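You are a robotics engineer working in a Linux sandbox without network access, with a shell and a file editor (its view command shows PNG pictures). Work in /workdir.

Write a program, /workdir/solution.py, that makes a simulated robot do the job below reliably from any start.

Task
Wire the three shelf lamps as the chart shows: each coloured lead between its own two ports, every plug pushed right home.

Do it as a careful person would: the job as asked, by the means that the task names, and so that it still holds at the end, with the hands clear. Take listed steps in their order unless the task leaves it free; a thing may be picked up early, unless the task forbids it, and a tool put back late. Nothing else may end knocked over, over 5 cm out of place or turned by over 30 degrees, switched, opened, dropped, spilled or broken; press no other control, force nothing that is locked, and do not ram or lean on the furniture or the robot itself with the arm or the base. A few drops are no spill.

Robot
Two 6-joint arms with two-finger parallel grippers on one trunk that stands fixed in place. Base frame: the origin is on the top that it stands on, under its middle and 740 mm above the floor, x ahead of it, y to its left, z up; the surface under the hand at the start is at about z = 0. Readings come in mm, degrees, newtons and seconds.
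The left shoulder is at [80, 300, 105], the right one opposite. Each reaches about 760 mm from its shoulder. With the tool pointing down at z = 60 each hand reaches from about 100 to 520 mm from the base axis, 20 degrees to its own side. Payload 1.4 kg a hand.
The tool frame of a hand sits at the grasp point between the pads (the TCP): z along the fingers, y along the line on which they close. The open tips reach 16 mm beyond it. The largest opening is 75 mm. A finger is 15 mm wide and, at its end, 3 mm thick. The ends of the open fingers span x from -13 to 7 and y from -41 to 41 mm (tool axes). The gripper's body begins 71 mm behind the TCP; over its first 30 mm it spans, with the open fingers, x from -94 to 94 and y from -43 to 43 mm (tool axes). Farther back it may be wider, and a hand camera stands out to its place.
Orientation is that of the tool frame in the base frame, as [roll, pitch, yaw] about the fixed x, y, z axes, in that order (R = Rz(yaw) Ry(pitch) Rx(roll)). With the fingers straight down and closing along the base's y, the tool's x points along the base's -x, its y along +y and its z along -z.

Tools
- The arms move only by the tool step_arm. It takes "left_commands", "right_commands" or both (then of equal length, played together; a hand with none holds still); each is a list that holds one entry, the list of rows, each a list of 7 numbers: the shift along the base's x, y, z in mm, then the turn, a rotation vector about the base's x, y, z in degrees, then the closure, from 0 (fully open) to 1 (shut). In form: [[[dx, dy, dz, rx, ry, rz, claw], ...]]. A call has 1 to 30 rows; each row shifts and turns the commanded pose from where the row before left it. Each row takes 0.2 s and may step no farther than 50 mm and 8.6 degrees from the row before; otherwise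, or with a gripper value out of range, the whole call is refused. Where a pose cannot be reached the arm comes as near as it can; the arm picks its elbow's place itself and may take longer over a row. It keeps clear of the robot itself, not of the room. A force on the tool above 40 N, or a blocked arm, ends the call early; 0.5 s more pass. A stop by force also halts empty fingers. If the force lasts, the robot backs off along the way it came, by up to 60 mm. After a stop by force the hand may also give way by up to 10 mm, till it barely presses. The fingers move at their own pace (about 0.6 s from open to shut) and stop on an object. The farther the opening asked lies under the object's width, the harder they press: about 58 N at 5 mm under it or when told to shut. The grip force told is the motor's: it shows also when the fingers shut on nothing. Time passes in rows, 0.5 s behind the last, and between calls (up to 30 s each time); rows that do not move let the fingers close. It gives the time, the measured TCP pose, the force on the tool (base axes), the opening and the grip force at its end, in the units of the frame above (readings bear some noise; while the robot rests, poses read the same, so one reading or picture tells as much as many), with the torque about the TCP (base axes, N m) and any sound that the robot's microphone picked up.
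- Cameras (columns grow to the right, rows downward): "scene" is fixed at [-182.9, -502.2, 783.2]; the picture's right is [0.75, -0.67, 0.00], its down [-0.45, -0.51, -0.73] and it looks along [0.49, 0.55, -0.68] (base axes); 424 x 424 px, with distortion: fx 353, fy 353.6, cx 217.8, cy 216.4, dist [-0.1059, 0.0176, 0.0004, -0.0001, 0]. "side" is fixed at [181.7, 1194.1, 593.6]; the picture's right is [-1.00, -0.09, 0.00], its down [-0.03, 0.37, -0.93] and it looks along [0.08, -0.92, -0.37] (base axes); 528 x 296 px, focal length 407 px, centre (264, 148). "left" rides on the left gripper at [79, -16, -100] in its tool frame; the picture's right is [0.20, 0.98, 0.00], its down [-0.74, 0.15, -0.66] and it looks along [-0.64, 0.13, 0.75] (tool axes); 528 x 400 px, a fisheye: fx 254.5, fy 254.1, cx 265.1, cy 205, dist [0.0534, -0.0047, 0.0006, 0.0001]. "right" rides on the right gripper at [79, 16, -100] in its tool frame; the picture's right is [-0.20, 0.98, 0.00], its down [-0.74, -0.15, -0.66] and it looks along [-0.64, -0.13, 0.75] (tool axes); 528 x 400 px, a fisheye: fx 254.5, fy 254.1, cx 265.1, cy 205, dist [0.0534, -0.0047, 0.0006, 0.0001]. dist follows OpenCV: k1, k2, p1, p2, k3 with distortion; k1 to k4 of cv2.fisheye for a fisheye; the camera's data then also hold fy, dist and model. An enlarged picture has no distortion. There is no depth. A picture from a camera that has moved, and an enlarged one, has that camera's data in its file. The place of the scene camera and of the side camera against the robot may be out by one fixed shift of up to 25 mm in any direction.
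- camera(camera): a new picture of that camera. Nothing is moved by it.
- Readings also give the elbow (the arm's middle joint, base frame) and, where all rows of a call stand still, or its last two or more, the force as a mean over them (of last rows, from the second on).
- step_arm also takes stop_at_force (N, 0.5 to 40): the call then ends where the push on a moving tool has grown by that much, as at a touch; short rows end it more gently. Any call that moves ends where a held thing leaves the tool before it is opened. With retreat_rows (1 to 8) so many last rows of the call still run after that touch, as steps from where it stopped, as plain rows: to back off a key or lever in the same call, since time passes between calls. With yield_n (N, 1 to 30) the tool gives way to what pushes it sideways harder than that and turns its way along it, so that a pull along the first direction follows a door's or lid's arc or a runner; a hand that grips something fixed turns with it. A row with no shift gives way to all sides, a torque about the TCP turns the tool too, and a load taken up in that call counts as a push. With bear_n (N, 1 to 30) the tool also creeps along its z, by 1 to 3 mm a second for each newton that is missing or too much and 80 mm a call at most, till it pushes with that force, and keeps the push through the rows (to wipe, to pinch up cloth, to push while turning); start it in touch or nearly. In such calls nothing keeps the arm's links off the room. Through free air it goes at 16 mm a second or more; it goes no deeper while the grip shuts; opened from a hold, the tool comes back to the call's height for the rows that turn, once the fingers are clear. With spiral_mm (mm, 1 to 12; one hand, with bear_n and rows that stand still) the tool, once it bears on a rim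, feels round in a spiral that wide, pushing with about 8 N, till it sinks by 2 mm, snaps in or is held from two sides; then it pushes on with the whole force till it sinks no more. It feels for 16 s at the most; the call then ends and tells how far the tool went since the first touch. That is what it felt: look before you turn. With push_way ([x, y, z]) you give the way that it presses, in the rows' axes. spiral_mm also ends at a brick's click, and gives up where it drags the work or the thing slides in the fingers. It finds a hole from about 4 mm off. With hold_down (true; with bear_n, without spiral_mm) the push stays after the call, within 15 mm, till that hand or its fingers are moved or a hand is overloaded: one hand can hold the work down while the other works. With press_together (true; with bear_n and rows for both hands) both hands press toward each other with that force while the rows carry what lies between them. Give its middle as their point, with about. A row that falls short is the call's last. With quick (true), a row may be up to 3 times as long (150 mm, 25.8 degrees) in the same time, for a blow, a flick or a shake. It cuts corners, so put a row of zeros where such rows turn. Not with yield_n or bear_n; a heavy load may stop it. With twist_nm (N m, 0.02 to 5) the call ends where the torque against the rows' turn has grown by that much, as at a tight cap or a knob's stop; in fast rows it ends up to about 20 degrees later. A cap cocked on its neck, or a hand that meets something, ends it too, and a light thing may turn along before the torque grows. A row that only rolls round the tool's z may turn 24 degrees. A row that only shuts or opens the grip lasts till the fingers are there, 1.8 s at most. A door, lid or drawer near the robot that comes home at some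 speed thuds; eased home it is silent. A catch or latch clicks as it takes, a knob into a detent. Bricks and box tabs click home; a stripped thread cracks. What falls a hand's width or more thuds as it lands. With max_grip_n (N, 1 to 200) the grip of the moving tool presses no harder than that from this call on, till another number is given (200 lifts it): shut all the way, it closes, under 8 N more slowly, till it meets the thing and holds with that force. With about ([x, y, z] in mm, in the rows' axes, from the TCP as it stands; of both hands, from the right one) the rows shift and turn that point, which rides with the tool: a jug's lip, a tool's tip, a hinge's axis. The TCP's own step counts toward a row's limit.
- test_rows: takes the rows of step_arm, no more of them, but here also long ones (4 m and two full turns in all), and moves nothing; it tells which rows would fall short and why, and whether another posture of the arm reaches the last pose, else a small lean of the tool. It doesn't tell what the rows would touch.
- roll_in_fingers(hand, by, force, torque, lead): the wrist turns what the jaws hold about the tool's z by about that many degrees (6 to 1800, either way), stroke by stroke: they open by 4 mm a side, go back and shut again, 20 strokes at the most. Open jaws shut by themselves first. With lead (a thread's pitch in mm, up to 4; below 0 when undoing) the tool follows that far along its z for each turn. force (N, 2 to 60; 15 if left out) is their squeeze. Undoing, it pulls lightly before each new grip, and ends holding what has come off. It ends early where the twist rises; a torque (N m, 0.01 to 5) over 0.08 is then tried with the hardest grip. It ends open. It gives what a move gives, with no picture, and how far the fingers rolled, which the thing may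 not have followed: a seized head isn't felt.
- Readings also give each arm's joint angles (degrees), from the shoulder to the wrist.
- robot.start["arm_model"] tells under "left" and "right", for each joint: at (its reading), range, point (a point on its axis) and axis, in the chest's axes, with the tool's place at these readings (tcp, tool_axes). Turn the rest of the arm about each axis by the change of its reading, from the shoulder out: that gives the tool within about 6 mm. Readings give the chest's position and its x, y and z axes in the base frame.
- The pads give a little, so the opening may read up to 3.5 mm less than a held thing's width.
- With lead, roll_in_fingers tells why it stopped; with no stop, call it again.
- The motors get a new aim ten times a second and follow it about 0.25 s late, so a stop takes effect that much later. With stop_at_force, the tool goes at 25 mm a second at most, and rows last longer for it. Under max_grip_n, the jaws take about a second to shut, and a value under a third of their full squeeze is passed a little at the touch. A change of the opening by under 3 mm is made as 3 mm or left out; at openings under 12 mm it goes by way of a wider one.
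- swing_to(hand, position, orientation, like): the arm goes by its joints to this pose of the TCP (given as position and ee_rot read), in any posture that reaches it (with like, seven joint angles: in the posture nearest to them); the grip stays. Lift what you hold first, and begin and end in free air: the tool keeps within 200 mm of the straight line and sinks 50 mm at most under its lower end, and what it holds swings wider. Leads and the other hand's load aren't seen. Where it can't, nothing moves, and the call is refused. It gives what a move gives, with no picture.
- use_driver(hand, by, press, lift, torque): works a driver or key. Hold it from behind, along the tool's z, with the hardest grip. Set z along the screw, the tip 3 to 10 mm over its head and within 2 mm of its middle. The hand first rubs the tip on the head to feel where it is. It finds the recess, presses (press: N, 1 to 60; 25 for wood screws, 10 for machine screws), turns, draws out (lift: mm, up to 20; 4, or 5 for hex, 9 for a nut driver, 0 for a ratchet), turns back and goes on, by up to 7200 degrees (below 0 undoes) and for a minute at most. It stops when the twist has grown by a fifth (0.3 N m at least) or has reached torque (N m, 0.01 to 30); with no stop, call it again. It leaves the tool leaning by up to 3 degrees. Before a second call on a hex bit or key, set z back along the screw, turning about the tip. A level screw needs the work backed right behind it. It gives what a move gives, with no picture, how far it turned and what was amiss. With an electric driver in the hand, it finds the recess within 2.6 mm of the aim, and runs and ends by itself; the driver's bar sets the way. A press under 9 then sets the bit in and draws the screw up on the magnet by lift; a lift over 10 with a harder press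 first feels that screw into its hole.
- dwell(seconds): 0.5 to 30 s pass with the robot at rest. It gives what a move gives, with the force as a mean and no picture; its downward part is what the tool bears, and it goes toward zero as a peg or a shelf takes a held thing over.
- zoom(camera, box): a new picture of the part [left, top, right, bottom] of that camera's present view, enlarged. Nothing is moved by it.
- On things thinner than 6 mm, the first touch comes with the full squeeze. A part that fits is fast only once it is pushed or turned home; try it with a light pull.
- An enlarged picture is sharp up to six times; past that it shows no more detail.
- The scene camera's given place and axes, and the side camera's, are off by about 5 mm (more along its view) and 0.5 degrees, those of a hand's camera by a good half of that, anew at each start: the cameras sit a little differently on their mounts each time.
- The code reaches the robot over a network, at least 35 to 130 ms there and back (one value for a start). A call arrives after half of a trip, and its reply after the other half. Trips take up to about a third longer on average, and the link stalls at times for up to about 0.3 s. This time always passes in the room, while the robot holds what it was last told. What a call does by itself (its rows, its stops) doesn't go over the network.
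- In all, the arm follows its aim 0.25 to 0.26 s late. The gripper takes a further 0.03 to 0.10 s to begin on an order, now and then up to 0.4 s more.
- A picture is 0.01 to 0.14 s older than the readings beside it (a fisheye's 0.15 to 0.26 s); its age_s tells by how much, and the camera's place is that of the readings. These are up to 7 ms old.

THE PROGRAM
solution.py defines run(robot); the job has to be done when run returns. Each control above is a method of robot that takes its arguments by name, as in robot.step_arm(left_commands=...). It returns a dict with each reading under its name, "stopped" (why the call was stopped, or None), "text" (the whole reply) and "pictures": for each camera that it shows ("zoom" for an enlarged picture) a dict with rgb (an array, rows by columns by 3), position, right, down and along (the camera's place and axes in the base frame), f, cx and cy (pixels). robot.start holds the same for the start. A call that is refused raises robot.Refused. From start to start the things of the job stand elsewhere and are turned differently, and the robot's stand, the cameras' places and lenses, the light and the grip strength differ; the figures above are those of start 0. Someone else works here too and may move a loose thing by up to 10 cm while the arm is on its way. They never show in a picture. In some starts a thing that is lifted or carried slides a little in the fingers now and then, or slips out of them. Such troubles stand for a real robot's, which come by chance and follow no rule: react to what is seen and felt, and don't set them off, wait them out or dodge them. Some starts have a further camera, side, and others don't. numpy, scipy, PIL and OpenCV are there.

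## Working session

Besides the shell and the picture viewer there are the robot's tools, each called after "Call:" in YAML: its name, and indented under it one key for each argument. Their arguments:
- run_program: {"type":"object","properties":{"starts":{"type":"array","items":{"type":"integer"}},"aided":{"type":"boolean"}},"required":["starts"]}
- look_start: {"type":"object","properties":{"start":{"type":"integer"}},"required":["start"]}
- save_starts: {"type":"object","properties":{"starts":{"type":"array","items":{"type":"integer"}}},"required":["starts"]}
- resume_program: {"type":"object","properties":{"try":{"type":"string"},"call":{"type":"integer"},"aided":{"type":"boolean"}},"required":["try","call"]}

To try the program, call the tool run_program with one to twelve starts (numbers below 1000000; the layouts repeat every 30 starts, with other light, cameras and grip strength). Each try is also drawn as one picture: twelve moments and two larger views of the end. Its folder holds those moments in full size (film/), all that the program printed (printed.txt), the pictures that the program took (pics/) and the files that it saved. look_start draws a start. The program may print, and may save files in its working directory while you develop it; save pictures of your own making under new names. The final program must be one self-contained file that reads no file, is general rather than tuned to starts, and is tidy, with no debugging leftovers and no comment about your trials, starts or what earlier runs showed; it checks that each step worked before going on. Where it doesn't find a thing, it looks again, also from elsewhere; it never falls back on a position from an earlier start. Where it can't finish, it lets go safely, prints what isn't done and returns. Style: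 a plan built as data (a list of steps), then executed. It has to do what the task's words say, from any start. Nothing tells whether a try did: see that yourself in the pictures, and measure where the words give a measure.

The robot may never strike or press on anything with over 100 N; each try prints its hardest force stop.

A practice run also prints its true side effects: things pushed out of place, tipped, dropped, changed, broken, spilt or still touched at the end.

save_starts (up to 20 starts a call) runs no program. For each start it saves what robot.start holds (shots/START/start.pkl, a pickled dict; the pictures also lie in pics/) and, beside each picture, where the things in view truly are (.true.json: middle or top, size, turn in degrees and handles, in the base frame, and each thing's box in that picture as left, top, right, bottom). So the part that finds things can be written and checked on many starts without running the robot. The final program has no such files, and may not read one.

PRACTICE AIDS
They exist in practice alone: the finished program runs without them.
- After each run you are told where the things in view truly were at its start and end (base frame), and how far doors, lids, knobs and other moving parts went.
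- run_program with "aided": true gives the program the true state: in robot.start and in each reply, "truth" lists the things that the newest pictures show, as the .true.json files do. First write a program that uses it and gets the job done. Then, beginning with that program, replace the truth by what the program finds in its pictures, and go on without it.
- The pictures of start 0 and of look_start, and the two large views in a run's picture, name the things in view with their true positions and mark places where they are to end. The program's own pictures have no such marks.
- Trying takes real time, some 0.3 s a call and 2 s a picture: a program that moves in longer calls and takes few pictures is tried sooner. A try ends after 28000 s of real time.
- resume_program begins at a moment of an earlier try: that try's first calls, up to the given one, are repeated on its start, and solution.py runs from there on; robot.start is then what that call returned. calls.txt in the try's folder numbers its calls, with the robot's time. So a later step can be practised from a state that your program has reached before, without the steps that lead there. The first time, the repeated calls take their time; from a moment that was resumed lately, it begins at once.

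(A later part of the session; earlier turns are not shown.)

```bash
cd /workdir; cat src/d_plug.py
```

```text
# ---------------------------------------------------------------- the plugs
# A plug's frame lies in the middle of its body's front face, with x toward the tip.

BODY, RADIUS, BARREL, SLEEVE = 26.0, 6.4, 10.0, 10.0
AXIS_Z = 6.5
PLUG_REACHES = (4, 2.5, 1.5, 1, 0.6)        # how far the edges of a plug are looked for, round by round
HUES = {"red": (8, 22), "orange": (-49, 17), "yellow": (-88, 19), "blue": (135, 30)}     # against the table
COLOURS = [*HUES, "black"]


class Plug:
    def __init__(self, colour, frame, score):
        self.colour, self.frame, self.score = colour, frame, score

    @property
    def middle(self):
        return middle_of(self.frame)


def lying(place, heading):
    return pose((place[0], place[1], AXIS_Z), turn(Z * heading))


def middle_of(frame):
    return carry(frame, -X * BODY / 2)


def crosses(eye, points, back, front, radius):
    """Whether the rays from the eye through these points meet a cylinder on the plug's axis."""
    rays = points - eye
    slope = rays[:, 1:] / np.where(np.abs(rays[:, :1]) < 1e-6, 1e-6, rays[:, :1])
    x = np.clip(eye[0] - slope @ eye[1:] / (slope ** 2).sum(1), back, front)
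    return np.linalg.norm(eye[1:] + (x - eye[0])[:, None] * slope, axis=1) < radius


def plug_outline(eye):
    """The outline of body and sleeve from this place in the plug's frame, as in board_outline."""
    sideways = unit(np.cross(X, eye))
    toward = np.cross(sideways, X)
    x = np.r_[np.linspace(-1.5, 2 - BODY, 10), -BODY - np.linspace(2, 9, 5)][:, None]
    radius = np.interp(-x, (BODY - 1, BODY, BODY + SLEEVE), (RADIUS, 4.0, 2.8))
    tilt = np.minimum(radius / (eye @ toward), 0.99)
    angles = np.radians(np.arange(0, 360, 12))[:, None]
    radial = np.cos(angles) * sideways + np.sin(angles) * toward
    parts = []
    for sign, end, rounding in ((1, 0, 0.4), (-1, -BODY, 1.0)):
        outward = sign * sideways * np.sqrt(1 - tilt ** 2) + toward * tilt
        parts.append(np.hstack([X * x + radius * outward, X + 0 * x, outward]))
        core, along = X * (end - sign * rounding) + radial * (RADIUS - rounding), np.cross(X, radial)
        outward = unit(np.cross(along, core - eye))
        outward *= np.sign((outward * (radial + sign * X)).sum(1, keepdims=True))
        on_rim = np.minimum((outward * radial).sum(1), sign * outward[:, 0]) >= 0
        parts.append(np.hstack([core + rounding * outward, along, outward])[on_rim])
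    points, along, outward = np.split(np.vstack(parts), 3, axis=1)
    clear = ~np.any([crosses(eye, points + 0.8 * outward, *part) for part in (
        (0.3 - BODY, -0.3, RADIUS), (-BODY - SLEEVE, -BODY, 3.4), (-BODY - 30, -BODY - SLEEVE, 3), (0, BARREL, 3))], 0)
    return points[clear], along[clear], outward[clear]


def tints(rgb):
    """Redness and blueness against green, and brightness, all as logarithms."""
    red, green, blue = np.moveaxis(np.log(rgb + 3), -1, 0)
    return np.stack([1.5 * (red - green), blue - green, green], -1)


def ramp(values, none, full):
    return np.clip((values - none) / (full - none), 0, 1).astype(np.float32)


def table_grid(view, z, pitch):
    """The places in front of the board that the picture shows well enough, and their pixels."""
    eye = view.frame[:3, 3]
    x, y = np.meshgrid(np.arange(-420, -5, pitch), eye[1] + np.arange(-400, 400, pitch))
    places = np.stack([x, y, 0 * x + z], -1)
    pixels = view.project(places)
    good = view.shows(pixels) & (np.abs(y) < 630) & (view.scale(places) > 0.6) & (unit(eye - places)[..., 2] > 0.2)
    return places[good], pixels[good]


def colour_maps(view, table):
    """For each colour of lead, how far every pixel may be of it, and how far it surely is.

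    The two differ under a cable that crosses it, and for black, which is hard to tell from its
    shadow. A gleam is a pale streak in a strong colour, and is given the colour around it.
    """
    tint = tints(cv2.GaussianBlur(view.rgb, (0, 0), 0.8)) - table
    scale = view.focal[0] / max(100, 1.2 * view.frame[2, 3])

    def closed(image, width):
        return cv2.morphologyEx(image, cv2.MORPH_CLOSE, np.ones((2 * int(width * scale / 2) + 1,) * 2, np.uint8))

    chroma, darkness = tint[..., :2], closed(tint[..., 2], 24) - tint[..., 2]
    strength = np.linalg.norm(chroma, axis=2)
    gleam = (closed(strength, 8) > np.maximum(strength + 0.08, 0.7)) & (strength > 0.15)
    gleam &= closed(tint[..., 2], 8) - tint[..., 2] < 0.1
    around = cv2.GaussianBlur(np.dstack([chroma, 1 + 0 * strength]) * strength[..., None] ** 4, (0, 0), 2 * scale)
    chroma = np.where(gleam[..., None], around[..., :2] / (around[..., 2:] + 1e-6), chroma)
    strength, hue = np.linalg.norm(chroma, axis=2), np.degrees(np.arctan2(chroma[..., 1], chroma[..., 0]))
    maps = {colour: np.dstack([ramp(strength, 0.3, 0.6) * ramp(np.abs(wrapped(hue - middle)), width + 5, width - 5)] * 2)
            for colour, (middle, width) in HUES.items()}
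    cool, grey = ramp(cv2.GaussianBlur(chroma @ np.array([-0.56, 0.83]), (0, 0), 1.0), 0, 0.1), ramp(strength, 0.75, 0.55)
    dark = grey * ramp(darkness + 0.25 * cool * ramp(darkness, 0.2, 0.5), 0.55, 0.9)
    dark = np.maximum(dark, closed(dark, 6) * cool * grey)
    maps["black"] = np.dstack([dark * (0.85 + 0.15 * cool), dark * (0.3 + 0.7 * cool)])
    for colour in COLOURS:
        crossing = cv2.dilate(np.max([maps[other][..., 1] for other in COLOURS if other != colour], 0), None)
        maps[colour][..., 0] = np.maximum(maps[colour][..., 0], 0.9 * crossing * closed(maps[colour][..., 1], 9))
    return maps


def table_tint(view):
    _, pixels = table_grid(view, 0, 6)
    tint = tints(view.rgb[tuple(pixels.round().astype(int).T[::-1])])
    return np.median(tint[tint[:, 2] >= np.median(tint[:, 2])], 0)


def likeness(view, image, frame, shifts):
    """How well a plug in this frame, moved by each of these shifts, fills its outline in a colour map."""
    eye = carry(inverse(frame), view.frame[:3, 3])
    points, _, outward = plug_outline(eye)
    tail, nose = X * np.linspace(-BODY - 3, -BODY - 16, 8)[:, None], X * np.linspace(3, 16, 8)[:, None]
    tail, nose = (line[~crosses(eye, line, -BODY, 0, RADIUS + 1)] for line in (tail, nose))
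    probes = np.vstack([points - 1.8 * outward, tail, points + 2.2 * outward, nose])
    inside = np.arange(len(probes)) < len(points) + len(tail)
    pixels = view.project(carry(frame, probes) + shifts[:, None])
    values, seen = view.sample(image, pixels), view.shows(pixels)
    means = [(values[..., k] * seen)[:, part].sum(1) / np.maximum(seen[:, part].sum(1), 0.8 * part.sum())
             for k, part in enumerate((inside, ~inside))]
    return means[0] - means[1]


def find_plugs(view, colours):
    """The plugs of these colours that lie on the table in this picture."""
    places, pixels = table_grid(view, AXIS_Z, 2)
    rows, columns = pixels.round().astype(int).T[::-1]
    found, maps = [], view.maps
    for colour in colours:
        mask = (cv2.GaussianBlur(maps[colour][..., 0], (0, 0), 1.0) > 0.4).astype(np.uint8)
        depth = cv2.distanceTransform(mask, cv2.DIST_L2, 5)[rows, columns] / view.scale(places)
        left = np.flatnonzero((depth > 3.6) & (depth < 12))
        for _ in range(12):
            if not len(left):
                break
            seed = places[left[np.abs(depth[left] - 6.5).argmin()]]
            near = np.linalg.norm(places[left] - seed, axis=1) < 24
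            shifts, left = places[left[near]] - seed, left[~near]
            trials = []
            for heading in range(0, 360, 10):
                frame = lying(seed, heading) @ pose(X * BODY / 2)
                scores = likeness(view, maps[colour], frame, shifts)
                trials.append((scores.max(), shifted(frame, shifts[scores.argmax()])))
            score, frame = max(trials, key=lambda trial: trial[0])
            whole = carry(frame, [(BARREL, 0, 0), (-BODY - SLEEVE - 6, 0, 0), (-BODY / 2, 0, 0)])
            if score > 0.55 and view.shows(view.project(whole)).all():
                better, _ = fit_plug(view, frame, colour, (2, 2, 0.01, 0.01, 0.01, 5), (1.5, 1.5, 1))
                refit = likeness(view, maps[colour], better, np.zeros((1, 3)))[0]
                found.append(Plug(colour, better if refit > score - 0.08 else frame, max(score, refit)))
    plugs = []
    for plug in sorted(found, key=lambda plug: -plug.score):
        if plug.score > 0.62 and all(distance(plug.middle, other.middle) > (20 if other.colour == plug.colour else 9)
                                     for other in plugs):
            plugs.append(plug)
    return plugs


def refind_plug(view, guess, colour):
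    """The frame of a lying plug that is expected close to this one, and how well it shows there."""
    shifts = np.array([(x, y, 0) for x in np.arange(-6, 6.1, 1.5) for y in np.arange(-6, 6.1, 1.5)])
    trials = []
    for angle in (0, -5, 5, -10, 10):
        frame = guess @ pose(-X * BODY / 2, turn(Z * angle)) @ pose(X * BODY / 2)
        scores = likeness(view, view.maps[colour], frame, shifts) - 0.01 * np.linalg.norm(shifts, axis=1) - 0.003 * abs(angle)
        trials.append((scores.max(), shifted(frame, shifts[scores.argmax()])))
    score, frame = max(trials, key=lambda trial: trial[0])
    better, _ = fit_plug(view, frame, colour, (2, 2, 0.01, 0.01, 0.01, 5), (1.5, 1, 0.6))
    refit = likeness(view, view.maps[colour], better, np.zeros((1, 3)))[0]
    return better if refit > score - 0.08 else frame, max(score, refit)


def fit_plug(view, guess, colour, spread, reaches=PLUG_REACHES):
    """The plug's frame from its outline, and the share of the outline that fits."""
    x, share = np.zeros(6), 0
    image = tints(cv2.GaussianBlur(view.rgb, (0, 0), 0.5 + view.scale(guess[:3, 3]) / 8))
    for reach in reaches:
        plug = guess @ twist(x)
        camera = inverse(plug) @ view.frame
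        scale = view.scale(plug[:3, 3])
        inner = view.project(np.array([(along, side, 0) for along in np.linspace(-5, 5 - BODY, 6)
                                       for side in (-3, 0, 3)]), camera)
        points, along, outward = plug_outline(camera[:3, 3])
        pixels, across = view.normals(points, along, outward, camera)
        keep = view.shows(pixels)
        if keep.sum() < 8 or view.shows(inner).sum() < 3:
            return plug, 0
        own = np.median(view.sample(image, inner)[view.shows(inner)], 0)
        unlike = np.linalg.norm((image - own) * [1, 1, 0.6 if colour == "black" else 0.1], axis=2).astype(np.float32)
        points, across = points[keep], across[keep]
        found, strength = view.edges(unlike, pixels[keep], across, max(1.5, reach * scale))
        weight = (strength > 0.02) / (0.15 * scale + 0.3)

        def errors(step):
            return ((view.project(points, inverse(guess @ twist(step)) @ view.frame) - found) * across).sum(1) * weight

        x, _ = solve(errors, x, spread, outlier=1 + reach)
        share = np.mean((np.abs(errors(x)) < 2) & (weight > 0))
    return guess @ twist(x), share


def fit_near_plug(view, guess, colour, spread):
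    """As fit_plug, for a plug at the fingers, which is seen from behind and may be tilted.

    The lit back of a black plug hardly shows, which looks like a tilt; so that needs more to speak for it.
    """
    doubt, trials = 3 if colour == "black" else 1, []
    for (rise, tilt), reaches in product(((0, 0), (-3, 0), (2, 10), (4, 20), (0, -10)), (PLUG_REACHES[2:], PLUG_REACHES)):
        start = guess @ pose((-BODY / 2, 0, rise), turn(Y * tilt)) @ pose(X * BODY / 2)
        frame, share = fit_plug(view, start, colour, np.divide(spread, (1, 1, 1, 1, doubt, 1)), reaches)
        change = twist_of(pose(X * BODY / 2) @ inverse(guess) @ frame @ pose(-X * BODY / 2))
        trials.append((share - np.linalg.norm(change * [0.02, 0.01, 0.01, 0, 0.012 * doubt, 0.005]), frame, share))
        if trials[-1][0] > 0.88:
            break
    return max(trials, key=lambda trial: trial[0])[1:]


def seated_frame(port, depth=0.0):
    return pose(port_place(port) + X * depth)


def stand_out(view, port, colour):
    """How far a plug stands out of its port in a picture from straight above, or None if it isn't there.

    The plug's rear rim is measured against the front edges of the board.
    """
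    for reach in (2, 1):
        points, along, outward = board_outline(view.frame[:3, 3])
        near = (np.abs(points - port_place(port))[:, :2] < (5, 35)).all(1) & (along[:, 1] > 0.5) & (outward[:, 0] < -0.5)
        if near.any():
            pixels, across = view.normals(points[near], along[near], outward[near])
            scale = view.scale(points[near])
            found, strength = view.edges(view.root, pixels, across, reach * scale.mean())
            misses = (((found - pixels) * across).sum(1) / scale)[view.shows(pixels) & (strength > 0.1)]
            view.frame = shifted(view.frame, X * (np.median(misses) if len(misses) > 3 else 0))
    cover = port_place(port) + [(x, y, RADIUS) for x in (-5, 40) for y in (-15, 15)]
    cv2.fillConvexPoly(view.hidden, cv2.convexHull(np.clip(view.project(cover), -3000, 3000).astype(np.int32)), 1)
    shifts = np.array([(x, y, 0) for x in np.arange(-10, 1.1) for y in np.arange(-3, 3.1)])
    scores = likeness(view, view.maps[colour], seated_frame(port), shifts) + 0.002 * shifts[:, 0]
    frame, share = fit_plug(view, shifted(seated_frame(port), shifts[scores.argmax()]), colour,
                            (3, 1, 0.3, 0.01, 0.5, 2), (3, 1.5, 1, 0.6))
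    view.fit = frame, scores.max(), share  #dbg
    return -frame[0, 3] if scores.max() > 0.35 else None


# ---------------------------------------------------------------- the cables

AROUND = np.stack(np.meshgrid(np.arange(-82, 26), np.arange(-56, 57), -2), -1)[:, :, 0].astype(float)
HOOP_HEIGHTS = (0, 10, 20, 30, 40)


def cable_mask(view, colour, places, width=3):
    pixels, eye = view.project(places), view.frame[:3, 3]
    mask = (view.sample(view.maps[colour][..., 1], pixels) > 0.5) & view.shows(pixels)
    if colour == "black":
        mask &= eye[0] + (places[..., 0] - eye[0]) * eye[2] / (eye[2] - places[..., 2]) < -3
    return cv2.morphologyEx(mask.astype(np.uint8), cv2.MORPH_OPEN, np.ones((width, width), np.uint8)) > 0


def cables_around(view, frame, colour, tied):
    """Which of the places AROUND a plug have a cable lying on them, and which may have one in the air.

    The leads that are tied to a port stand off the table, and one picture doesn't tell how far.
    """
    eye = carry(inverse(frame), view.frame[:3, 3])
    low, high = np.zeros((2, *AROUND.shape[:2]), bool)
    for height in HOOP_HEIGHTS if tied else (0,):
        places = AROUND + Z * height
        body, tail, barrel = (crosses(eye, places.reshape(-1, 3), *part).reshape(low.shape) for part in (
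            (-BODY - 2, 2, RADIUS + 2), (-BODY - 60, -BODY, 8), (0, BARREL + 3, 4.5)))
        for other in COLOURS:
            mask = cable_mask(view, other, carry(frame, places))
            mask &= ~(body | tail | barrel) if other == colour else True
            mask &= ~(barrel | body & (colour == "blue")) if other == "black" else True
            mask = cv2.morphologyEx(mask.astype(np.uint8), cv2.MORPH_OPEN, np.ones((3, 3), np.uint8)) > 0
            low |= mask & (height == 0)
            high |= mask & (other in tied)
    return low, high


def ways_out(frame, cables):
    """Shifts along the table that take a plug out from under the cables around it, the shortest first."""
    taken = np.any(cables, 0) | (carry(frame, AROUND)[..., 0] > 0)
    space = cv2.distanceTransform(np.uint8(~taken), cv2.DIST_L2, 5)
    axis = X * np.linspace(-BODY, BARREL, 10)[:, None]
    for length, bearing in [(0, 0), *product(range(15, 46, 5), (90, -90, 180, 120, -120, 150, -150))]:
        shift = turn(Z * bearing) @ X * length
        columns, rows = (axis + shift - AROUND[0, 0])[:, :2].round().astype(int).T
        if space[rows, columns].min() > (11 if length else 8):
            yield frame[:3, :3] @ shift


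def cable_on_top(view, frame, colour, tied):
    """Whether a lead that is tied to a port lies over this plug. Blue in the shade looks black."""
    others = tied - {colour} - ({"black"} if colour == "blue" else set())
    places = np.stack(np.meshgrid(np.arange(4 - BODY, BARREL, 0.5), np.arange(-4, 4.1, 0.5), RADIUS - 1), -1)[:, :, 0]
    on_body = places[..., 0] < -2
    on_barrel = (np.abs(places[..., 1]) < 2.5) & ~on_body
    return any((cable_mask(view, other, carry(frame, places - 3 * Z * on_barrel[..., None]), 5)
                & (on_body | on_barrel & (other != "black"))).sum() > 30 for other in others)


def pulls(view, colour, spot, tail, tied):
    """Ways to move the plug at a spot into the open by its cable, the best first.

    Each is a frame on a free stretch of the cable and a shift that keeps clear of the tied leads.
    If the plug's frame is known, as `tail`, stretches come first that an arc from its rear runs into.
    """
    corner = np.array([spot[0] - 200, spot[1] - 200, 0])
    grid = corner + np.stack(np.meshgrid(np.arange(400), np.arange(400), 2.5, indexing="ij"), -1)[:, :, 0]
    own = cable_mask(view, colour, grid, 2)
    depth = cv2.distanceTransform(np.uint8(own), cv2.DIST_L2, 5)
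    barred = np.any([grid[..., 0] > -30] + [cable_mask(view, other, grid + Z * height, 2)
                                            for other in tied - {colour} for height in HOOP_HEIGHTS[:4]], 0)
    taken = np.any([barred] + [cable_mask(view, other, grid, 2) for other in COLOURS if other != colour], 0)
    way, space, room = (cv2.distanceTransform(np.uint8(~mask), cv2.DIST_L2, 5)
                        for mask in (barred, taken, taken | (depth > 4.5) | ~view.shows(view.project(grid))))

    def at(image, place):
        return image[tuple(np.clip(place - corner, 0, 399).astype(int)[:2])]

    costs = np.linalg.norm((grid - spot)[..., :2], axis=2) + 8 * np.maximum(0, 18 - room)
    costs[(depth < 1.5) | (room < 9)] = np.inf
    found = []
    for _ in range(16):
        cost, best = costs.min(), np.unravel_index(costs.argmin(), costs.shape)
        if np.isinf(cost):
            break
        away = np.linalg.norm(grid - grid[best], axis=2)
        costs[away < 12] = np.inf
        points = grid[(away < 10) & own]
        sizes, axes = np.linalg.eigh(np.cov(points[:, :2].T))
        if sizes[1] < max(18, 5 * sizes[0]):
            continue
        frame = lying(points.mean(0), np.degrees(np.arctan2(axes[1, 1], axes[0, 1])))
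        place = frame[:3, 3] * [1, 1, 0]
        if tail is not None:
            back, side, _ = carry(inverse(tail), place) + X * (BODY + SLEEVE)
            bend = np.degrees(np.arctan2(-side, -back))
            cost += abs(bend) + abs(wrapped(2 * (heading_of(frame) - heading_of(tail) - 2 * bend)))
        for bearing, length in product(range(0, 360, 30), (40, 60, 80)):
            shift = turn(Z * bearing) @ X * length
            trail = (place + shift - spot) * [1, 1, 0]
            gain = np.linalg.norm(trail) - distance(place, spot)
            if gain > 25 and all(at(way, place + share * shift) > 9 for share in np.linspace(0, 1, 12)):
                landing = spot + unit(trail) * gain
                total = 0.3 * cost - 3 * min(at(space, landing), 30) + 25 * unit(trail)[0] + max(0, -220 - landing[0])
                found.append((total, frame, shift))
    return [pull[1:] for pull in sorted(found, key=lambda pull: pull[0])]


def hoop_depth(ports, place):
    """How far a place lies inside the hoop that a lead is likely to make between two ports."""
    a, b = (port_place(port)[:2] for port in ports)
    t = np.linspace(0, 1, 25)[:, None]
    curve = a + (b - a) * t * t * (3 - 2 * t) - X[:2] * (45 + (720 - 1.1 * distance(a, b)) * t * (1 - t))
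    return cv2.pointPolygonTest(np.float32([a, *curve, b]), place[:2].tolist(), True)
```

```bash
cd /workdir; cat src/e_arm.py src/f_room.py
```

```text
# ---------------------------------------------------------------- the arms

FRICTION = np.array([0.4, 1.0, 1.0, 1.15, 0.85, 0.9])           # degrees that a joint trails its aim
STIFFNESS = np.radians([80, 80, 80, 10, 10, 10]) * 1000         # N mm to a degree
TURNING = [0, 1, 3, 4, 5, 6]
BOARD_AHEAD = 450                                               # the middle of the search for the board
DOWN = np.diag([-1.0, 1.0, -1.0])


def leaning(place, heading, lean):
    """The tool's pose with the fingers pointing down, and forward along this heading by the lean."""
    return pose(place, turn(Z * heading) @ turn(-Y * lean) @ DOWN)


class Chain:
    """The kinematics of one arm in the robot's base frame."""

    def __init__(self, model, chest):
        self.rest = np.array(model["at"])[TURNING]
        self.low, self.high = np.array(model["range"])[TURNING].T
        self.points = np.array(model["point"])[TURNING] + chest
        self.axes = unit(np.array(model["axis"])[TURNING])
        self.tool = pose(np.add(model["tcp"], chest), squared_up(np.transpose(model["tool_axes"])))

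    def links(self, joints):
        """The tool's pose, and a point on each joint's axis with that axis."""
        frame, pivots, axes = np.eye(4), [], []
        for axis, point, angle in zip(self.axes, self.points, joints - self.rest):
            pivots.append(carry(frame, point))
            axes.append(frame[:3, :3] @ axis)
            swing = turn(axis * angle)
            frame = frame @ pose(point - swing @ point, swing)
        return frame @ self.tool, np.array(pivots), np.array(axes)

    def forward(self, joints):
        return self.links(joints)[0]

    def slopes(self, joints, point=(0, 0, 0)):
        """The tool's pose, and how a point of it shifts and turns with each joint."""
        tool, pivots, axes = self.links(joints)
        return tool, np.vstack([np.radians(np.cross(axes, carry(tool, point) - pivots)).T, axes.T])

    def inverse(self, goal, joints=None):
        if joints is None:
            out = carry(goal, -166 * Z) - self.points[0]
            bearing = np.degrees(np.arctan2(out[1], out[0]))
            joints = np.array([-bearing, 15, 100, 50, 90, wrapped(heading_of(goal @ pose(axes=turn(Z * 90))) - 90 - bearing)])
        for _ in range(25):
            tool, slopes = self.slopes(joints)
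            error = np.r_[goal[:3, 3] - tool[:3, 3], turn_of(goal[:3, :3] @ tool[:3, :3].T)]
            if np.abs(error).max() < 0.005:
                return joints
            step = np.linalg.lstsq(slopes, error, rcond=1e-4)[0]
            joints = joints + step * min(1, 20 / np.abs(step).max())
        return None

    def margin(self, joints):
        """Degrees left to the nearest limit, or to the stretched elbow."""
        return min((joints - self.low).min(), (self.high - joints).min(), (joints[2] - 18) / 2)

    def cramped(self, joints):
        """Whether the hand is so near its own shoulder that only the robot can tell if it is clear."""
        hand = carry(self.forward(joints), HAND_SKIN)
        near = np.linalg.norm(hand[:, :2] - self.points[0, :2], axis=1) < 80
        return joints[2] > 144 or (near & (hand[:, 2] < 180)).any()


class Arm:
    """One arm with its camera. It learns from its pictures of the board where it truly is."""

    def __init__(self, robot, side):
        self.robot, self.side = robot, side
        self.chain = Chain(robot.start["arm_model"][side], robot.start["chest position"])
        self.read(robot.start)
        self.aim, self.bias = self.chain.forward(self.joints), np.zeros(6)
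        self.gap, self.held, self.wide = 75.0, None, None
        self.mount = camera_mount(side)
        self.stand, self.errors, self.fixes = pose(-BOARD_AHEAD * X), np.zeros(18), []
        self.local, self.local_joints = np.zeros(6), self.joints

    def read(self, reply):
        self.reply = reply  #dbg
        told = np.array(reply[self.side + "_joint angles"])[TURNING]
        axes = Rotation.from_euler("xyz", reply[self.side + "_ee_rot"], degrees=True).as_matrix()
        joints = self.chain.inverse(pose(reply[self.side + "_position"], axes), told)
        self.joints = told if joints is None else joints
        self.opening, self.time = reply[self.side + "_finger_gap"], reply["time"]

    # ---- where the tool truly is

    def base(self, errors=None):
        errors = self.errors if errors is None else errors
        return pose((*errors[:2], 0), turn(Z * errors[2])) @ self.stand

    def modelled(self, joints, errors):
        """The tool's pose with the base's place, joint offsets, sag and a last twist put right."""
        sag = np.r_[0, errors[9:12], 0, 0] * (joints - self.chain.rest) / 100
        return self.base(errors) @ self.chain.forward(joints + errors[3:9] + sag) @ twist(errors[12:])

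    def tool(self, joints=None):
        joints = self.joints if joints is None else joints
        fade = np.exp(-0.5 * np.sum(((joints - self.local_joints) / 20) ** 2))
        return self.modelled(joints, self.errors) @ twist(fade * self.local)

    def own_side(self, place, heading, lean):
        """A pose that is given in the base frame for the left arm, mirrored for the right one."""
        sign = 1 if self.side == "left" else -1
        return self.base() @ leaning(np.multiply(place, [1, sign, 1]), heading * sign, lean)

    def joints_for(self, goal, near=None):
        """The joint readings at which the tool truly has this pose, or None if it is out of reach."""
        back = inverse(self.base())
        joints = self.chain.inverse(back @ goal) if near is None else near
        for _ in range(3):
            if joints is not None:
                joints = self.chain.inverse(back @ goal @ inverse(back @ self.tool(joints)) @ self.chain.forward(joints), joints)
        return joints if joints is not None and self.chain.margin(joints) > 0 else None

    def learn(self, fix, joints):
        """Take in where the camera was seen to be at these joint readings."""
        slack = np.diag(np.square([0.6, 0.6, 0.6, 0.2, 0.2, 0.2]))
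        weight = np.linalg.cholesky(np.linalg.inv(np.linalg.inv(fix.information) + slack)).T
        self.fixes = self.fixes[:6] + self.fixes[6:][-20:] + [(joints, inverse(fix.frame), weight)]
        spread = [30, 30, 5] + [2] * 6 + [1.5] * 3 + [1.5] * 3 + [0.5] * 3

        def errors(x):
            return np.concatenate([w @ twist_of(seen @ self.modelled(angles, x) @ self.mount)
                                   for angles, seen, w in self.fixes])

        self.errors, _ = solve(errors, self.errors, spread, outlier=3, rounds=2 if len(self.fixes) > 4 else 6)
        camera = self.modelled(joints, self.errors) @ self.mount
        step = np.linalg.solve(fix.information + np.linalg.inv(4 * slack),
                               fix.information @ twist_of(inverse(camera) @ fix.frame))
        self.local, self.local_joints = twist_of(self.mount @ twist(step) @ inverse(self.mount)), joints

    # ---- pictures

    def view(self, picture, margin):
        view = View(picture, self.tool() @ self.mount)
        gap = self.opening if self.held is None else 2 * RADIUS
        view.hidden = np.maximum(view.hidden, hand_cover(view, self.mount, gap, margin))
        return view

    def look(self, margin=1.0):
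        self.wide = self.view(self.robot.camera(camera=self.side)["pictures"][self.side], margin)
        return self.wide

    def zoom(self, place, width):
        """An enlarged picture of this many millimetres around a place."""
        frame = self.tool() @ self.mount
        half = np.clip(self.wide.scale(place, frame) * width / 2, 40, 150)
        middle = np.clip(self.wide.project(place, frame), half, self.wide.size - half)
        box = [int(round(k)) for k in (*(middle - half), *(middle + half))]
        return self.view(self.robot.zoom(camera=self.side, box=box)["pictures"]["zoom"], 0.3)

    # ---- moving

    def play(self, aims, gap=None):
        """Send the motors through these joint angles. Gives the robot's replies as text."""
        self.gap = self.gap if gap is None else gap
        claw = float(np.clip(1 - self.gap / 75, 0, 1))
        rows, aim = [], self.aim
        for joints in aims:
            goal = self.chain.forward(np.clip(joints + self.bias, self.chain.low + 1, self.chain.high - 1))
            size = max(np.linalg.norm(goal[:3, 3] - aim[:3, 3]) / 45,
                       np.linalg.norm(turn_of(goal[:3, :3] @ aim[:3, :3].T)) / 8)
            for left in range(int(size) + 1, 0, -1):
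                part = blend(aim, goal, 1 / left)
                shift = np.round(part[:3, 3] - aim[:3, 3], 1)
                swing = np.round(turn_of(part[:3, :3] @ aim[:3, :3].T), 1)
                aim = pose(aim[:3, 3] + shift, turn(swing) @ aim[:3, :3])
                rows.append(([*shift.tolist(), *swing.tolist(), claw], aim))
        text = ""
        for first in range(0, len(rows), 30):
            batch = rows[first:first + 30]
            reply = self.robot.step_arm(**{self.side + "_commands": [[row for row, _ in batch]]})
            self.read(reply)
            self.aim, text = batch[-1][1], text + reply["text"]
            trace(self, reply)  #dbg
            if reply["stopped"] or "out of reach" in reply["text"]:
                self.aim, self.bias = self.chain.forward(self.joints), np.zeros(6)
                if reply["stopped"]:
                    raise Stopped(f"the {self.side} arm was stopped ({reply['stopped']})", text)
                raise Short(f"the {self.side} arm fell short", text)
        return text

    def hindered(self, path):
        """Whether the robot finds that the arm would meet its body on a path, or a little nearer in."""
        if not any(map(self.chain.cramped, path)):
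            return False
        rows, aim = [], self.aim
        for joints in path[::-len(path) // 15][::-1]:
            goal = self.chain.forward(joints)
            goal = shifted(goal, 7 * unit((self.chain.points[0] - goal[:3, 3]) * [1, 1, 0]) * (len(path) == 1))
            rows.append([*(goal - aim)[:3, 3].tolist(), *turn_of(goal[:3, :3] @ aim[:3, :3].T).tolist(), 0.5])
            aim = goal
        text = self.robot.test_rows(**{self.side + "_commands": [rows]})["text"]
        note("    test", len(path), text[:150])  #dbg
        return "fall short" in text

    def line(self, joints, goal, step):
        """Joint angles along a straight line of the tool from these angles on, or None."""
        start, path = self.tool(joints), [joints]
        size = max(np.linalg.norm(goal[:3, 3] - start[:3, 3]) / step,
                   np.linalg.norm(turn_of(goal[:3, :3] @ start[:3, :3].T)) / min(7, step / 3))
        for share in np.linspace(0, 1, int(size) + 2)[1:]:
            path.append(self.joints_for(blend(start, goal, share), path[-1]))
            if path[-1] is None:
                return None
        return path[1:]

    def led(self, path):
        """The aims for a path, each joint led ahead by its friction."""
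        lead, aims = np.zeros(6), []
        for before, joints in zip([self.joints, *path], path):
            lead = np.clip(lead + 8 * (joints - before), -FRICTION, FRICTION)
            aims.append(joints + 0.8 * lead)
        return aims

    def move(self, goal, step=30, gap=None):
        path = self.line(self.joints, goal, step)
        if path is None:
            raise Trouble(f"the {self.side} arm can't go that way")
        self.play(self.led(path) + path[-1:], gap)

    def settle(self, goal, within=(2.5, 2.5, 0.9), tries=3):
        """Come to rest at a pose close by. Swinging the aims ever less leaves no friction standing."""
        joints = self.joints_for(goal, self.joints)
        if joints is None:
            raise Trouble(f"the {self.side} arm can't reach there")
        sizes = [*np.repeat([1.3, -1.15, 1.0, -0.85, 0.7, -0.5], 2), 0]
        for _ in range(tries):
            self.play([joints + size * FRICTION * [1, 1, -1, 1, 1, 1] for size in sizes])
            self.bias = np.clip(self.bias + 0.6 * (joints - self.joints), -2, 2)
            if (np.abs(self.tool()[:3, 3] - goal[:3, 3]) < within).all():
                break

    def strain(self, joints, force):
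        """How far the aims have to lead to press on the held plug with this force."""
        slopes = self.chain.slopes(joints, self.held[:3, 3])[1][:3]
        return slopes.T @ (force @ self.base()[:3, :3]) * np.degrees(1) / STIFFNESS

    def grip(self, gap):
        self.play([self.joints] * 4, gap)


# ---------------------------------------------------------------- keeping clear

def spaced(corners, pitch):
    """Points along the lines between all of these corners."""
    corners = np.array(corners, float)
    return np.vstack([np.linspace(a, b, int(np.linalg.norm(b - a) / pitch) + 2)
                      for k, a in enumerate(corners) for b in corners[k + 1:]])


FINGER_SKIN = np.vstack([spaced(FINGER_PARTS[0], 7), spaced(FINGER_PARTS[1], 14),
                         spaced([(-52, 0, -47), (-52, 18, -50), (-94, 0, -66), (-94, 18, -66)], 10)])
HAND_SKIN = np.vstack([spaced([(x, y, z) for x in (-94, 20) for y in (-43, 43) for z in (-71, -101)], 16),
                       spaced([(x, y, z) for x in (60, 97) for y in (-38, 38) for z in (-88, -130)], 16),
                       spaced([(x, y, z) for x in (-35, 35) for y in (-35, 35) for z in (-101, -200)], 25)])
FIXTURES = [(low, high) for low, high, _ in BOXES + [PLANK]] + [
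    ((15, 205, 62), (50, 235, 80)), ((85, -700, 0), (400, 700, 400))] + [
    ((12, PORTS[port] - 24, 62), (70, PORTS[port] + 24, 129)) for port in PORTS if "lamp" in port]


def clearance(arm, joints, gap, taken):
    """How far the hand stays from the table, the board, the plugs in it and the rest of the robot."""
    tool, base = arm.tool(joints), arm.base()
    fingers = carry(tool, np.vstack([on_finger(FINGER_SKIN, gap, sign) for sign in (1, -1)]))
    hand = carry(tool, HAND_SKIN)
    points = np.vstack([fingers, hand])
    boxes = FIXTURES + [((-32, PORTS[port] - 5, 29), (0, PORTS[port] + 5, 39)) for port in taken]
    low, high = np.array(boxes).transpose(1, 0, 2)[:, :, None]
    room = np.linalg.norm(np.maximum(0, np.maximum(low - points, points - high)), axis=2).min()
    other = -1 if arm.side == "left" else 1
    posts = carry(base, [(0, 0, 0)] + [(x, 320 * other, 0) for x in (60, 180, 300)])
    wrist = carry(base, arm.chain.links(joints)[1][3:5])
    sides = min(points[:, 1].min(), wrist[:, 1].min() - 40) - (PLANK[0][1] - 190)
    return min(room, sides, hand[:, 2].min() - 15, fingers[:, 2].min() + 10,
               np.linalg.norm(points[:, :2] - posts[:, None, :2], axis=2).min() - 70)


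def stance(arm, tool, gap, taken, room=4, margin=3.5):
    """The joint angles for this pose of the tool if it is within reach and clear, else None."""
    joints = arm.joints_for(tool)
    if joints is None or arm.chain.margin(joints) < margin or clearance(arm, joints, gap, taken) < room:
        return None
    return None if arm.hindered([joints]) else joints


def ways(arm, goal, end, height):
    """Paths for the tool to a pose: up, across and down."""
    start = arm.tool()
    for rise, back in ((0, 0), (0, 40), (30, 0), (30, 60), (60, 0), (60, 30), (-30, 0), (0, 100), (100, 0)):
        first, last = (shifted(tool, X * min(0, -30 - back - tool[0, 3]) * (back > 0) + Z * max(0, height + rise - tool[2, 3]))
                       for tool in (start, goal))
        up, over = arm.line(arm.joints, first, 20), arm.joints_for(last, end)
        down = None if up is None or over is None else arm.line(over, goal, 20)
        if down is None:
            continue
        steps = int(max(np.abs(over - up[-1]).max() / 5, np.linalg.norm(first[:3, 3] - last[:3, 3]) / 35)) + 2
        for across in (arm.line(up[-1], last, 35), list(np.linspace(up[-1], over, steps)[1:])):
            if across is not None and np.abs(across[-1] - over).max() < 1:
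                yield up + across + down


def route(arm, goal, taken, height=75):
    """The first path to a pose that keeps well clear, or else the one that keeps clearest."""
    end = arm.joints_for(goal)
    if end is None:
        raise Trouble(f"the {arm.side} arm can't reach there")
    gap, tight = max(arm.gap, arm.opening), []
    needed = min(8, *(clearance(arm, joints, gap, taken) - 1.5 for joints in (arm.joints, end)))
    for path in ways(arm, goal, end, height):
        room = min(clearance(arm, joints, gap, taken) for joints in path)
        if room > min(1, needed) and not arm.hindered(path):
            if room > needed:
                return path
            tight.append((room, path))
    if not tight:
        raise Trouble(f"the {arm.side} arm has no clear way")
    return max(tight, key=lambda way: way[0])[1]
```

```bash
cd /workdir; cat src/a_base.py src/c_hand.py; cat dev/dbg.py dev/mk.sh dev/ed.py
```

```text
"""Wire the three shelf lamps as the chart shows.

Units are mm, degrees and newtons. Poses are 4 x 4 matrices in the board's frame: the origin lies
on the table under the splitter's IN port, x points into the boxes, y to the left and z up.
"""
from collections import Counter, namedtuple
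from contextlib import suppress
from itertools import combinations, islice, permutations, product

import cv2
import numpy as np
from scipy.optimize import linear_sum_assignment
from scipy.spatial.transform import Rotation

X, Y, Z = np.eye(3)


class Trouble(Exception):
    """A step did not work out."""


class Hidden(Trouble):
    """A plug is nowhere to be seen."""


class Stopped(Trouble):
    """A move ended before its last row."""

    def __init__(self, why, text):
        super().__init__(why)
        self.text = text


class Short(Stopped):
    """A move ended where the arm can reach no farther."""


# ---------------------------------------------------------------- geometry

def unit(v):
    return v / (np.linalg.norm(v, axis=-1, keepdims=True) + 1e-12)


def turn(vector):
    return cv2.Rodrigues(np.radians(np.asarray(vector, float)))[0]


def turn_of(matrix):
    return Rotation.from_matrix(matrix).as_rotvec(degrees=True)


def pose(place=(0, 0, 0), axes=np.eye(3)):
    result = np.eye(4)
    result[:3, :3], result[:3, 3] = axes, place
    return result


def inverse(frame):
    return pose(-frame[:3, 3] @ frame[:3, :3], frame[:3, :3].T)


def carry(frame, points):
    return np.asarray(points, float) @ frame[:3, :3].T + frame[:3, 3]


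def twist(step):
    """The pose that a shift and a rotation vector, six numbers in all, stand for."""
    return pose(step[:3], turn(step[3:]))


def twist_of(frame):
    return np.r_[frame[:3, 3], turn_of(frame[:3, :3])]


def shifted(frame, by):
    return pose(frame[:3, 3] + by, frame[:3, :3])


def blend(a, b, share):
    axes = turn(share * turn_of(b[:3, :3] @ a[:3, :3].T)) @ a[:3, :3]
    return pose(a[:3, 3] + share * (b[:3, 3] - a[:3, 3]), axes)


def squared_up(axes):
    u, _, v = np.linalg.svd(axes)
    return u @ v


def heading_of(frame):
    return np.degrees(np.arctan2(frame[1, 0], frame[0, 0]))


def distance(a, b):
    return np.linalg.norm(a[:2] - b[:2])


def bell(value, width):
    return np.exp(-0.5 * (value / width) ** 2)


def wrapped(angle):
    return (angle + 180) % 360 - 180


def solve(errors, x, spread, outlier=None, rounds=4):
    """Least squares with a prior of zero mean on x. Gives x and its information matrix."""
    x, prior = np.array(x, float), np.diag(1 / np.square(spread, dtype=float))
    for _ in range(rounds):
        e = errors(x)
        slope = np.stack([(errors(x + step) - e) / 1e-3 for step in np.eye(len(x)) * 1e-3], 1)
        weight = np.ones(len(e)) if outlier is None else 1 / (1 + (e / outlier) ** 2)
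        information = slope.T @ (slope * weight[:, None]) + prior
        x -= np.linalg.solve(information, slope.T @ (weight * e) + prior @ x)
    return x, information


# ---------------------------------------------------------------- pictures

class View:
    """A picture with its lens. `frame` is the camera's pose: x right, y down, z along the view."""

    def __init__(self, picture, frame=None):
        self.rgb = picture["rgb"].astype(np.float32)
        self.focal = np.array([picture["f"], picture.get("fy", picture["f"])])
        self.centre = np.array([picture["cx"], picture["cy"]]) - 0.5
        self.fisheye = picture["dist"] if picture.get("model") == "fisheye" else None
        self.size = np.array(self.rgb.shape[1::-1])
        self.frame = frame
        self.grey = cv2.GaussianBlur(self.rgb.mean(2), (0, 0), 0.5)
        self.root = cv2.GaussianBlur(np.sqrt(self.rgb + 4), (0, 0), 0.8)
        self.hidden = np.zeros(self.rgb.shape[:2], np.float32)
        if self.fisheye is not None:
            columns, rows = np.meshgrid(*map(np.arange, self.size))
            self.hidden[np.hypot(columns - self.centre[0], rows - self.centre[1]) > 256] = 1

    def project(self, points, frame=None):
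        frame = self.frame if frame is None else frame
        ray = (points - frame[:3, 3]) @ frame[:3, :3]
        if self.fisheye is None:
            flat = ray[..., :2] / np.maximum(ray[..., 2:], 1e-3)
        else:
            out = np.hypot(ray[..., 0], ray[..., 1]) + 1e-9
            angle = np.arctan2(out, ray[..., 2])
            angle = angle * np.polyval([*self.fisheye[::-1], 1], angle ** 2)
            flat = ray[..., :2] * (angle / out)[..., None]
        return flat * self.focal + self.centre

    def sample(self, image, pixels, outside=None):
        grid = np.clip(pixels, -9, 9999).astype(np.float32).reshape(-1, pixels.shape[-2], 2)
        border = cv2.BORDER_REPLICATE if outside is None else cv2.BORDER_CONSTANT
        values = cv2.remap(image, grid, None, cv2.INTER_LINEAR, borderMode=border,
                           borderValue=outside or 0)
        return values.reshape(pixels.shape[:-1] + image.shape[2:])

    def shows(self, pixels):
        return self.sample(self.hidden, pixels, outside=1) < 0.01

    def scale(self, points, frame=None):
        """Pixels to a millimetre at these points."""
        frame = self.frame if frame is None else frame
        ray = points - frame[:3, 3]
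        depth = ray @ frame[:3, 2] if self.fisheye is None else np.linalg.norm(ray, axis=-1)
        return self.focal[0] / np.maximum(depth, 10)

    def normals(self, points, along, outward, frame=None):
        """The pixels of outline points and the outline's outward directions in the picture."""
        pixels = self.project(points, frame)
        across = unit(self.project(points + 0.1 * along, frame) - pixels)[:, ::-1] * [1, -1]
        side = ((self.project(points + 0.1 * outward, frame) - pixels) * across).sum(1)
        return pixels, across * np.sign(side)[:, None]

    def edges(self, image, pixels, across, reach):
        """The nearest strong edges along these directions, and their strengths.

        In a grey image only rises count, in a colour image any change.
        """
        steps = np.arange(-np.ceil(reach) - 1.5, np.ceil(reach) + 1.6, 0.5)
        lines = pixels[:, None] + steps[:, None] * across[:, None]
        along = (across[:, ::-1] * [1, -1])[:, None]
        profile = sum(self.sample(image, lines + k * along) for k in (-1.5, -0.5, 0.5, 1.5)) / 4
        rise, steps = profile[:, 2:] - profile[:, :-2], steps[1:-1]
        rise = np.linalg.norm(rise, axis=2) if rise.ndim == 3 else rise
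        peak = (rise[:, 1:-1] >= rise[:, :-2]) & (rise[:, 1:-1] >= rise[:, 2:])
        best = (peak * rise[:, 1:-1] * np.exp(-0.5 * (steps[1:-1] / reach) ** 2)).argmax(1)
        each = np.arange(len(best))
        before, at, after = (rise[each, best + k] for k in range(3))
        offset = steps[best + 1] + 0.5 * summit(before, at, after)
        return pixels + offset[:, None] * across, at * peak[each, best]


def summit(before, at, after):
    """Where the parabola through three evenly spaced values peaks."""
    return np.clip(0.5 * (before - after) / (before - 2 * at + after - 1e-9), -1, 1)


# ---------------------------------------------------------------- the hand

FINGER_OUTLINE = np.array([(-52.4, 0, -47.3), (-6.3, 0, 15.9), (5.9, 0, 15.7), (6.1, 2.7, 15.8),
                           (6.2, 7.6, -11.7), (6.4, 20.4, -42.5)])
FINGER_PARTS = [[(6, 0, 16), (6, 2.7, 16), (-6.3, 0, 16), (-6.3, 2.7, 16), (6, 0, -12), (6, 7.6, -12), (-27, 0, -12)],
                [(6, 0, -12), (6, 7.6, -12), (-27, 0, -12), (6.5, 22, -43), (7, 23, -62), (7, 0, -62),
                 (-60, 0, -56), (-30, 19, -50)]]
PALM = [(8, -44, -56), (8, 44, -56), (-20, -44, -64), (-20, 44, -64), (14, -44, -84), (14, 44, -84)]


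def camera_mount(side):
    sign = 1 if side == "left" else -1
    right, along = np.array([0.2032 * sign, 0.979, 0]), np.array([-0.643, 0.1335 * sign, 0.754])
    return pose((78.8, -16.4 * sign, -100.2), squared_up(np.column_stack([right, np.cross(along, right), along])))


def on_finger(points, gap, sign):
    return (np.array(points, float) + Y * gap / 2) * [1, sign, 1]


def hand_cover(view, mount, gap, margin):
    """The mask of the pixels that the hand itself takes up, widened by a margin in mm."""
    mask = np.zeros(view.hidden.shape, np.uint8)
    for corners in [on_finger(part, gap, sign) for part in FINGER_PARTS for sign in (1, -1)] + [np.array(PALM, float)]:
        shares = np.linspace(0, 1, 5)[:, None, None, None]
        points = (shares * corners[:, None] + (1 - shares) * corners).reshape(-1, 3)
        pixels = np.clip(view.project(points, mount), -5000, 5000).round().astype(np.int32)
        cv2.fillConvexPoly(mask, cv2.convexHull(pixels), 1)
    size = 2 * round(margin * view.focal[0] / 130) + 1
    return cv2.dilate(mask, cv2.getStructuringElement(cv2.MORPH_ELLIPSE, (size, size))).astype(np.float32)


def fit_mount(view, mount):
    """The camera's pose on the hand from the outline of the open fingers, and the share that fits."""
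    points, along, outward = [], [], []
    for sign in (1, -1):
        corners = on_finger(FINGER_OUTLINE, 75, sign)
        for k, (first, last, count) in enumerate(((.3, .95, 12), (.2, .8, 4), (.3, .7, 6), (.1, .85, 10), (.1, .7, 8))):
            for share in np.linspace(first, last, count):
                points.append(corners[k] + share * (corners[k + 1] - corners[k]))
                along.append(unit(corners[k + 1] - corners[k]))
                outward.append(Z if k == 2 else Y * sign * (1 if k > 2 else -1))
    points, along, outward = map(np.array, (points, along, outward))
    x, zoom = np.zeros(6), view.focal[0] / 254
    for reach in (14, 10, 6, 4, 2):
        pixels, across = view.normals(points, along, outward, mount @ twist(x))
        found, strength = view.edges(view.grey, pixels, across, reach * zoom)
        weight = ((strength > 2) & view.shows(pixels)) / (0.4 * zoom)

        def errors(step):
            return ((view.project(points, mount @ twist(step)) - found) * across).sum(1) * weight

        x, _ = solve(errors, x, (3, 3, 4, 0.25, 0.25, 0.25), outlier=reach / 2)
    return mount @ twist(x), np.mean((np.abs(errors(x)) < 2) & (weight > 0))


import pickle, time as _time
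np.set_printoptions(precision=1, suppress=True, linewidth=200)
_S = dict(n=0, t=0, calls=0, truth=None, log=open('log.txt', 'w'))
def note(*a):
    print(f"{_S['t']:5.0f} c{_S['calls']}", *a, file=_S['log'], flush=True)
def keep(view, kind, arm, **more):
    _S['n'] += 1; name = f"{_S['n']:03d}{kind}"
    print(f"{_S['t']:5.0f} c{_S['calls']}", '    pic', name, file=_S['log'], flush=True)
    pickle.dump(dict(rgb=view.rgb.astype(np.uint8), f=view.focal[0], fy=view.focal[1], cx=view.centre[0] + .5, cy=view.centre[1] + .5,
                     model='fisheye' if view.fisheye is not None else None, dist=view.fisheye, frame=view.frame, hidden=view.hidden > .5,
                     mount=arm.mount, side=arm.side, gap=arm.opening, held=arm.held, joints=arm.joints, truth=_S['truth'], **more), open(name + '.pkl', 'wb'))
def trace(arm, L):
    _S['t'] = L['time']
    extra = [l for l in L['text'].split('\n') if not l.startswith(('right_', 'chest', 'left_', 'time', 'stops so far')) and 'joints allow' not in l]
    F = L[arm.side + '_contact_force']
    if extra or np.linalg.norm(F) > 14: note('    ~', arm.side[0], arm.tool()[:3, 3], 'F', F, extra or '')
def true_depth(port):
    t = _S['truth']
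    if not t: return ''
    t = t['things'] if isinstance(t, dict) else t
    by = -_S['job'].arms[0].base()[1, 3]
    return [o['centre'][0] for o in t if 'plug' in o['name'] and o['centre'][2] > 25 and abs(o['centre'][1] - by - PORTS[port]) < 18]
_init = Job.__init__
def _job_init(self, robot): _init(self, robot); _S['job'] = self
Job.__init__ = _job_init
class _Spy:
    def __init__(s, r): s.r = r; s.start = r.start; s.Refused = r.Refused
    def __getattr__(s, k):
        def f(**a):
            _S['calls'] += 1; L = getattr(s.r, k)(**a)
            if L.get('truth'): _S['truth'] = L['truth']
            return L
        return f
_run = run
def run(robot): _run(_Spy(robot))
TIME_LIMIT = 1300
_trace = trace
def trace(arm, L):
    _trace(arm, L)
    if L['time'] > 1450: note('CAP'); raise SystemExit
cd /workdir; cat $(LC_ALL=C ls src/*.py) > dev/all.py
grep -v '#dbg$' dev/all.py > dev/S.py
if [ "$1" = final ]; then cp dev/S.py solution.py; elif [ "$1" = dbg ]; then cat dev/all.py dev/dbg.py $2 > solution.py; fi
def sub(path, old, new, count=1):
    s=open(path).read()
    assert s.count(old)>=1, (path, old[:60])
    open(path,'w').write(s.replace(old,new,count))
def between(path, a, b, new):
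    s=open(path).read(); i=s.index(a); j=s.index(b,i)
    open(path,'w').write(s[:i]+new+s[j:])
A,B,C,D,E,F,H,I=['/workdir/src/'+n+'.py' for n in 'a_base b_board c_hand d_plug e_arm f_room h_job i_plan'.split()]
```

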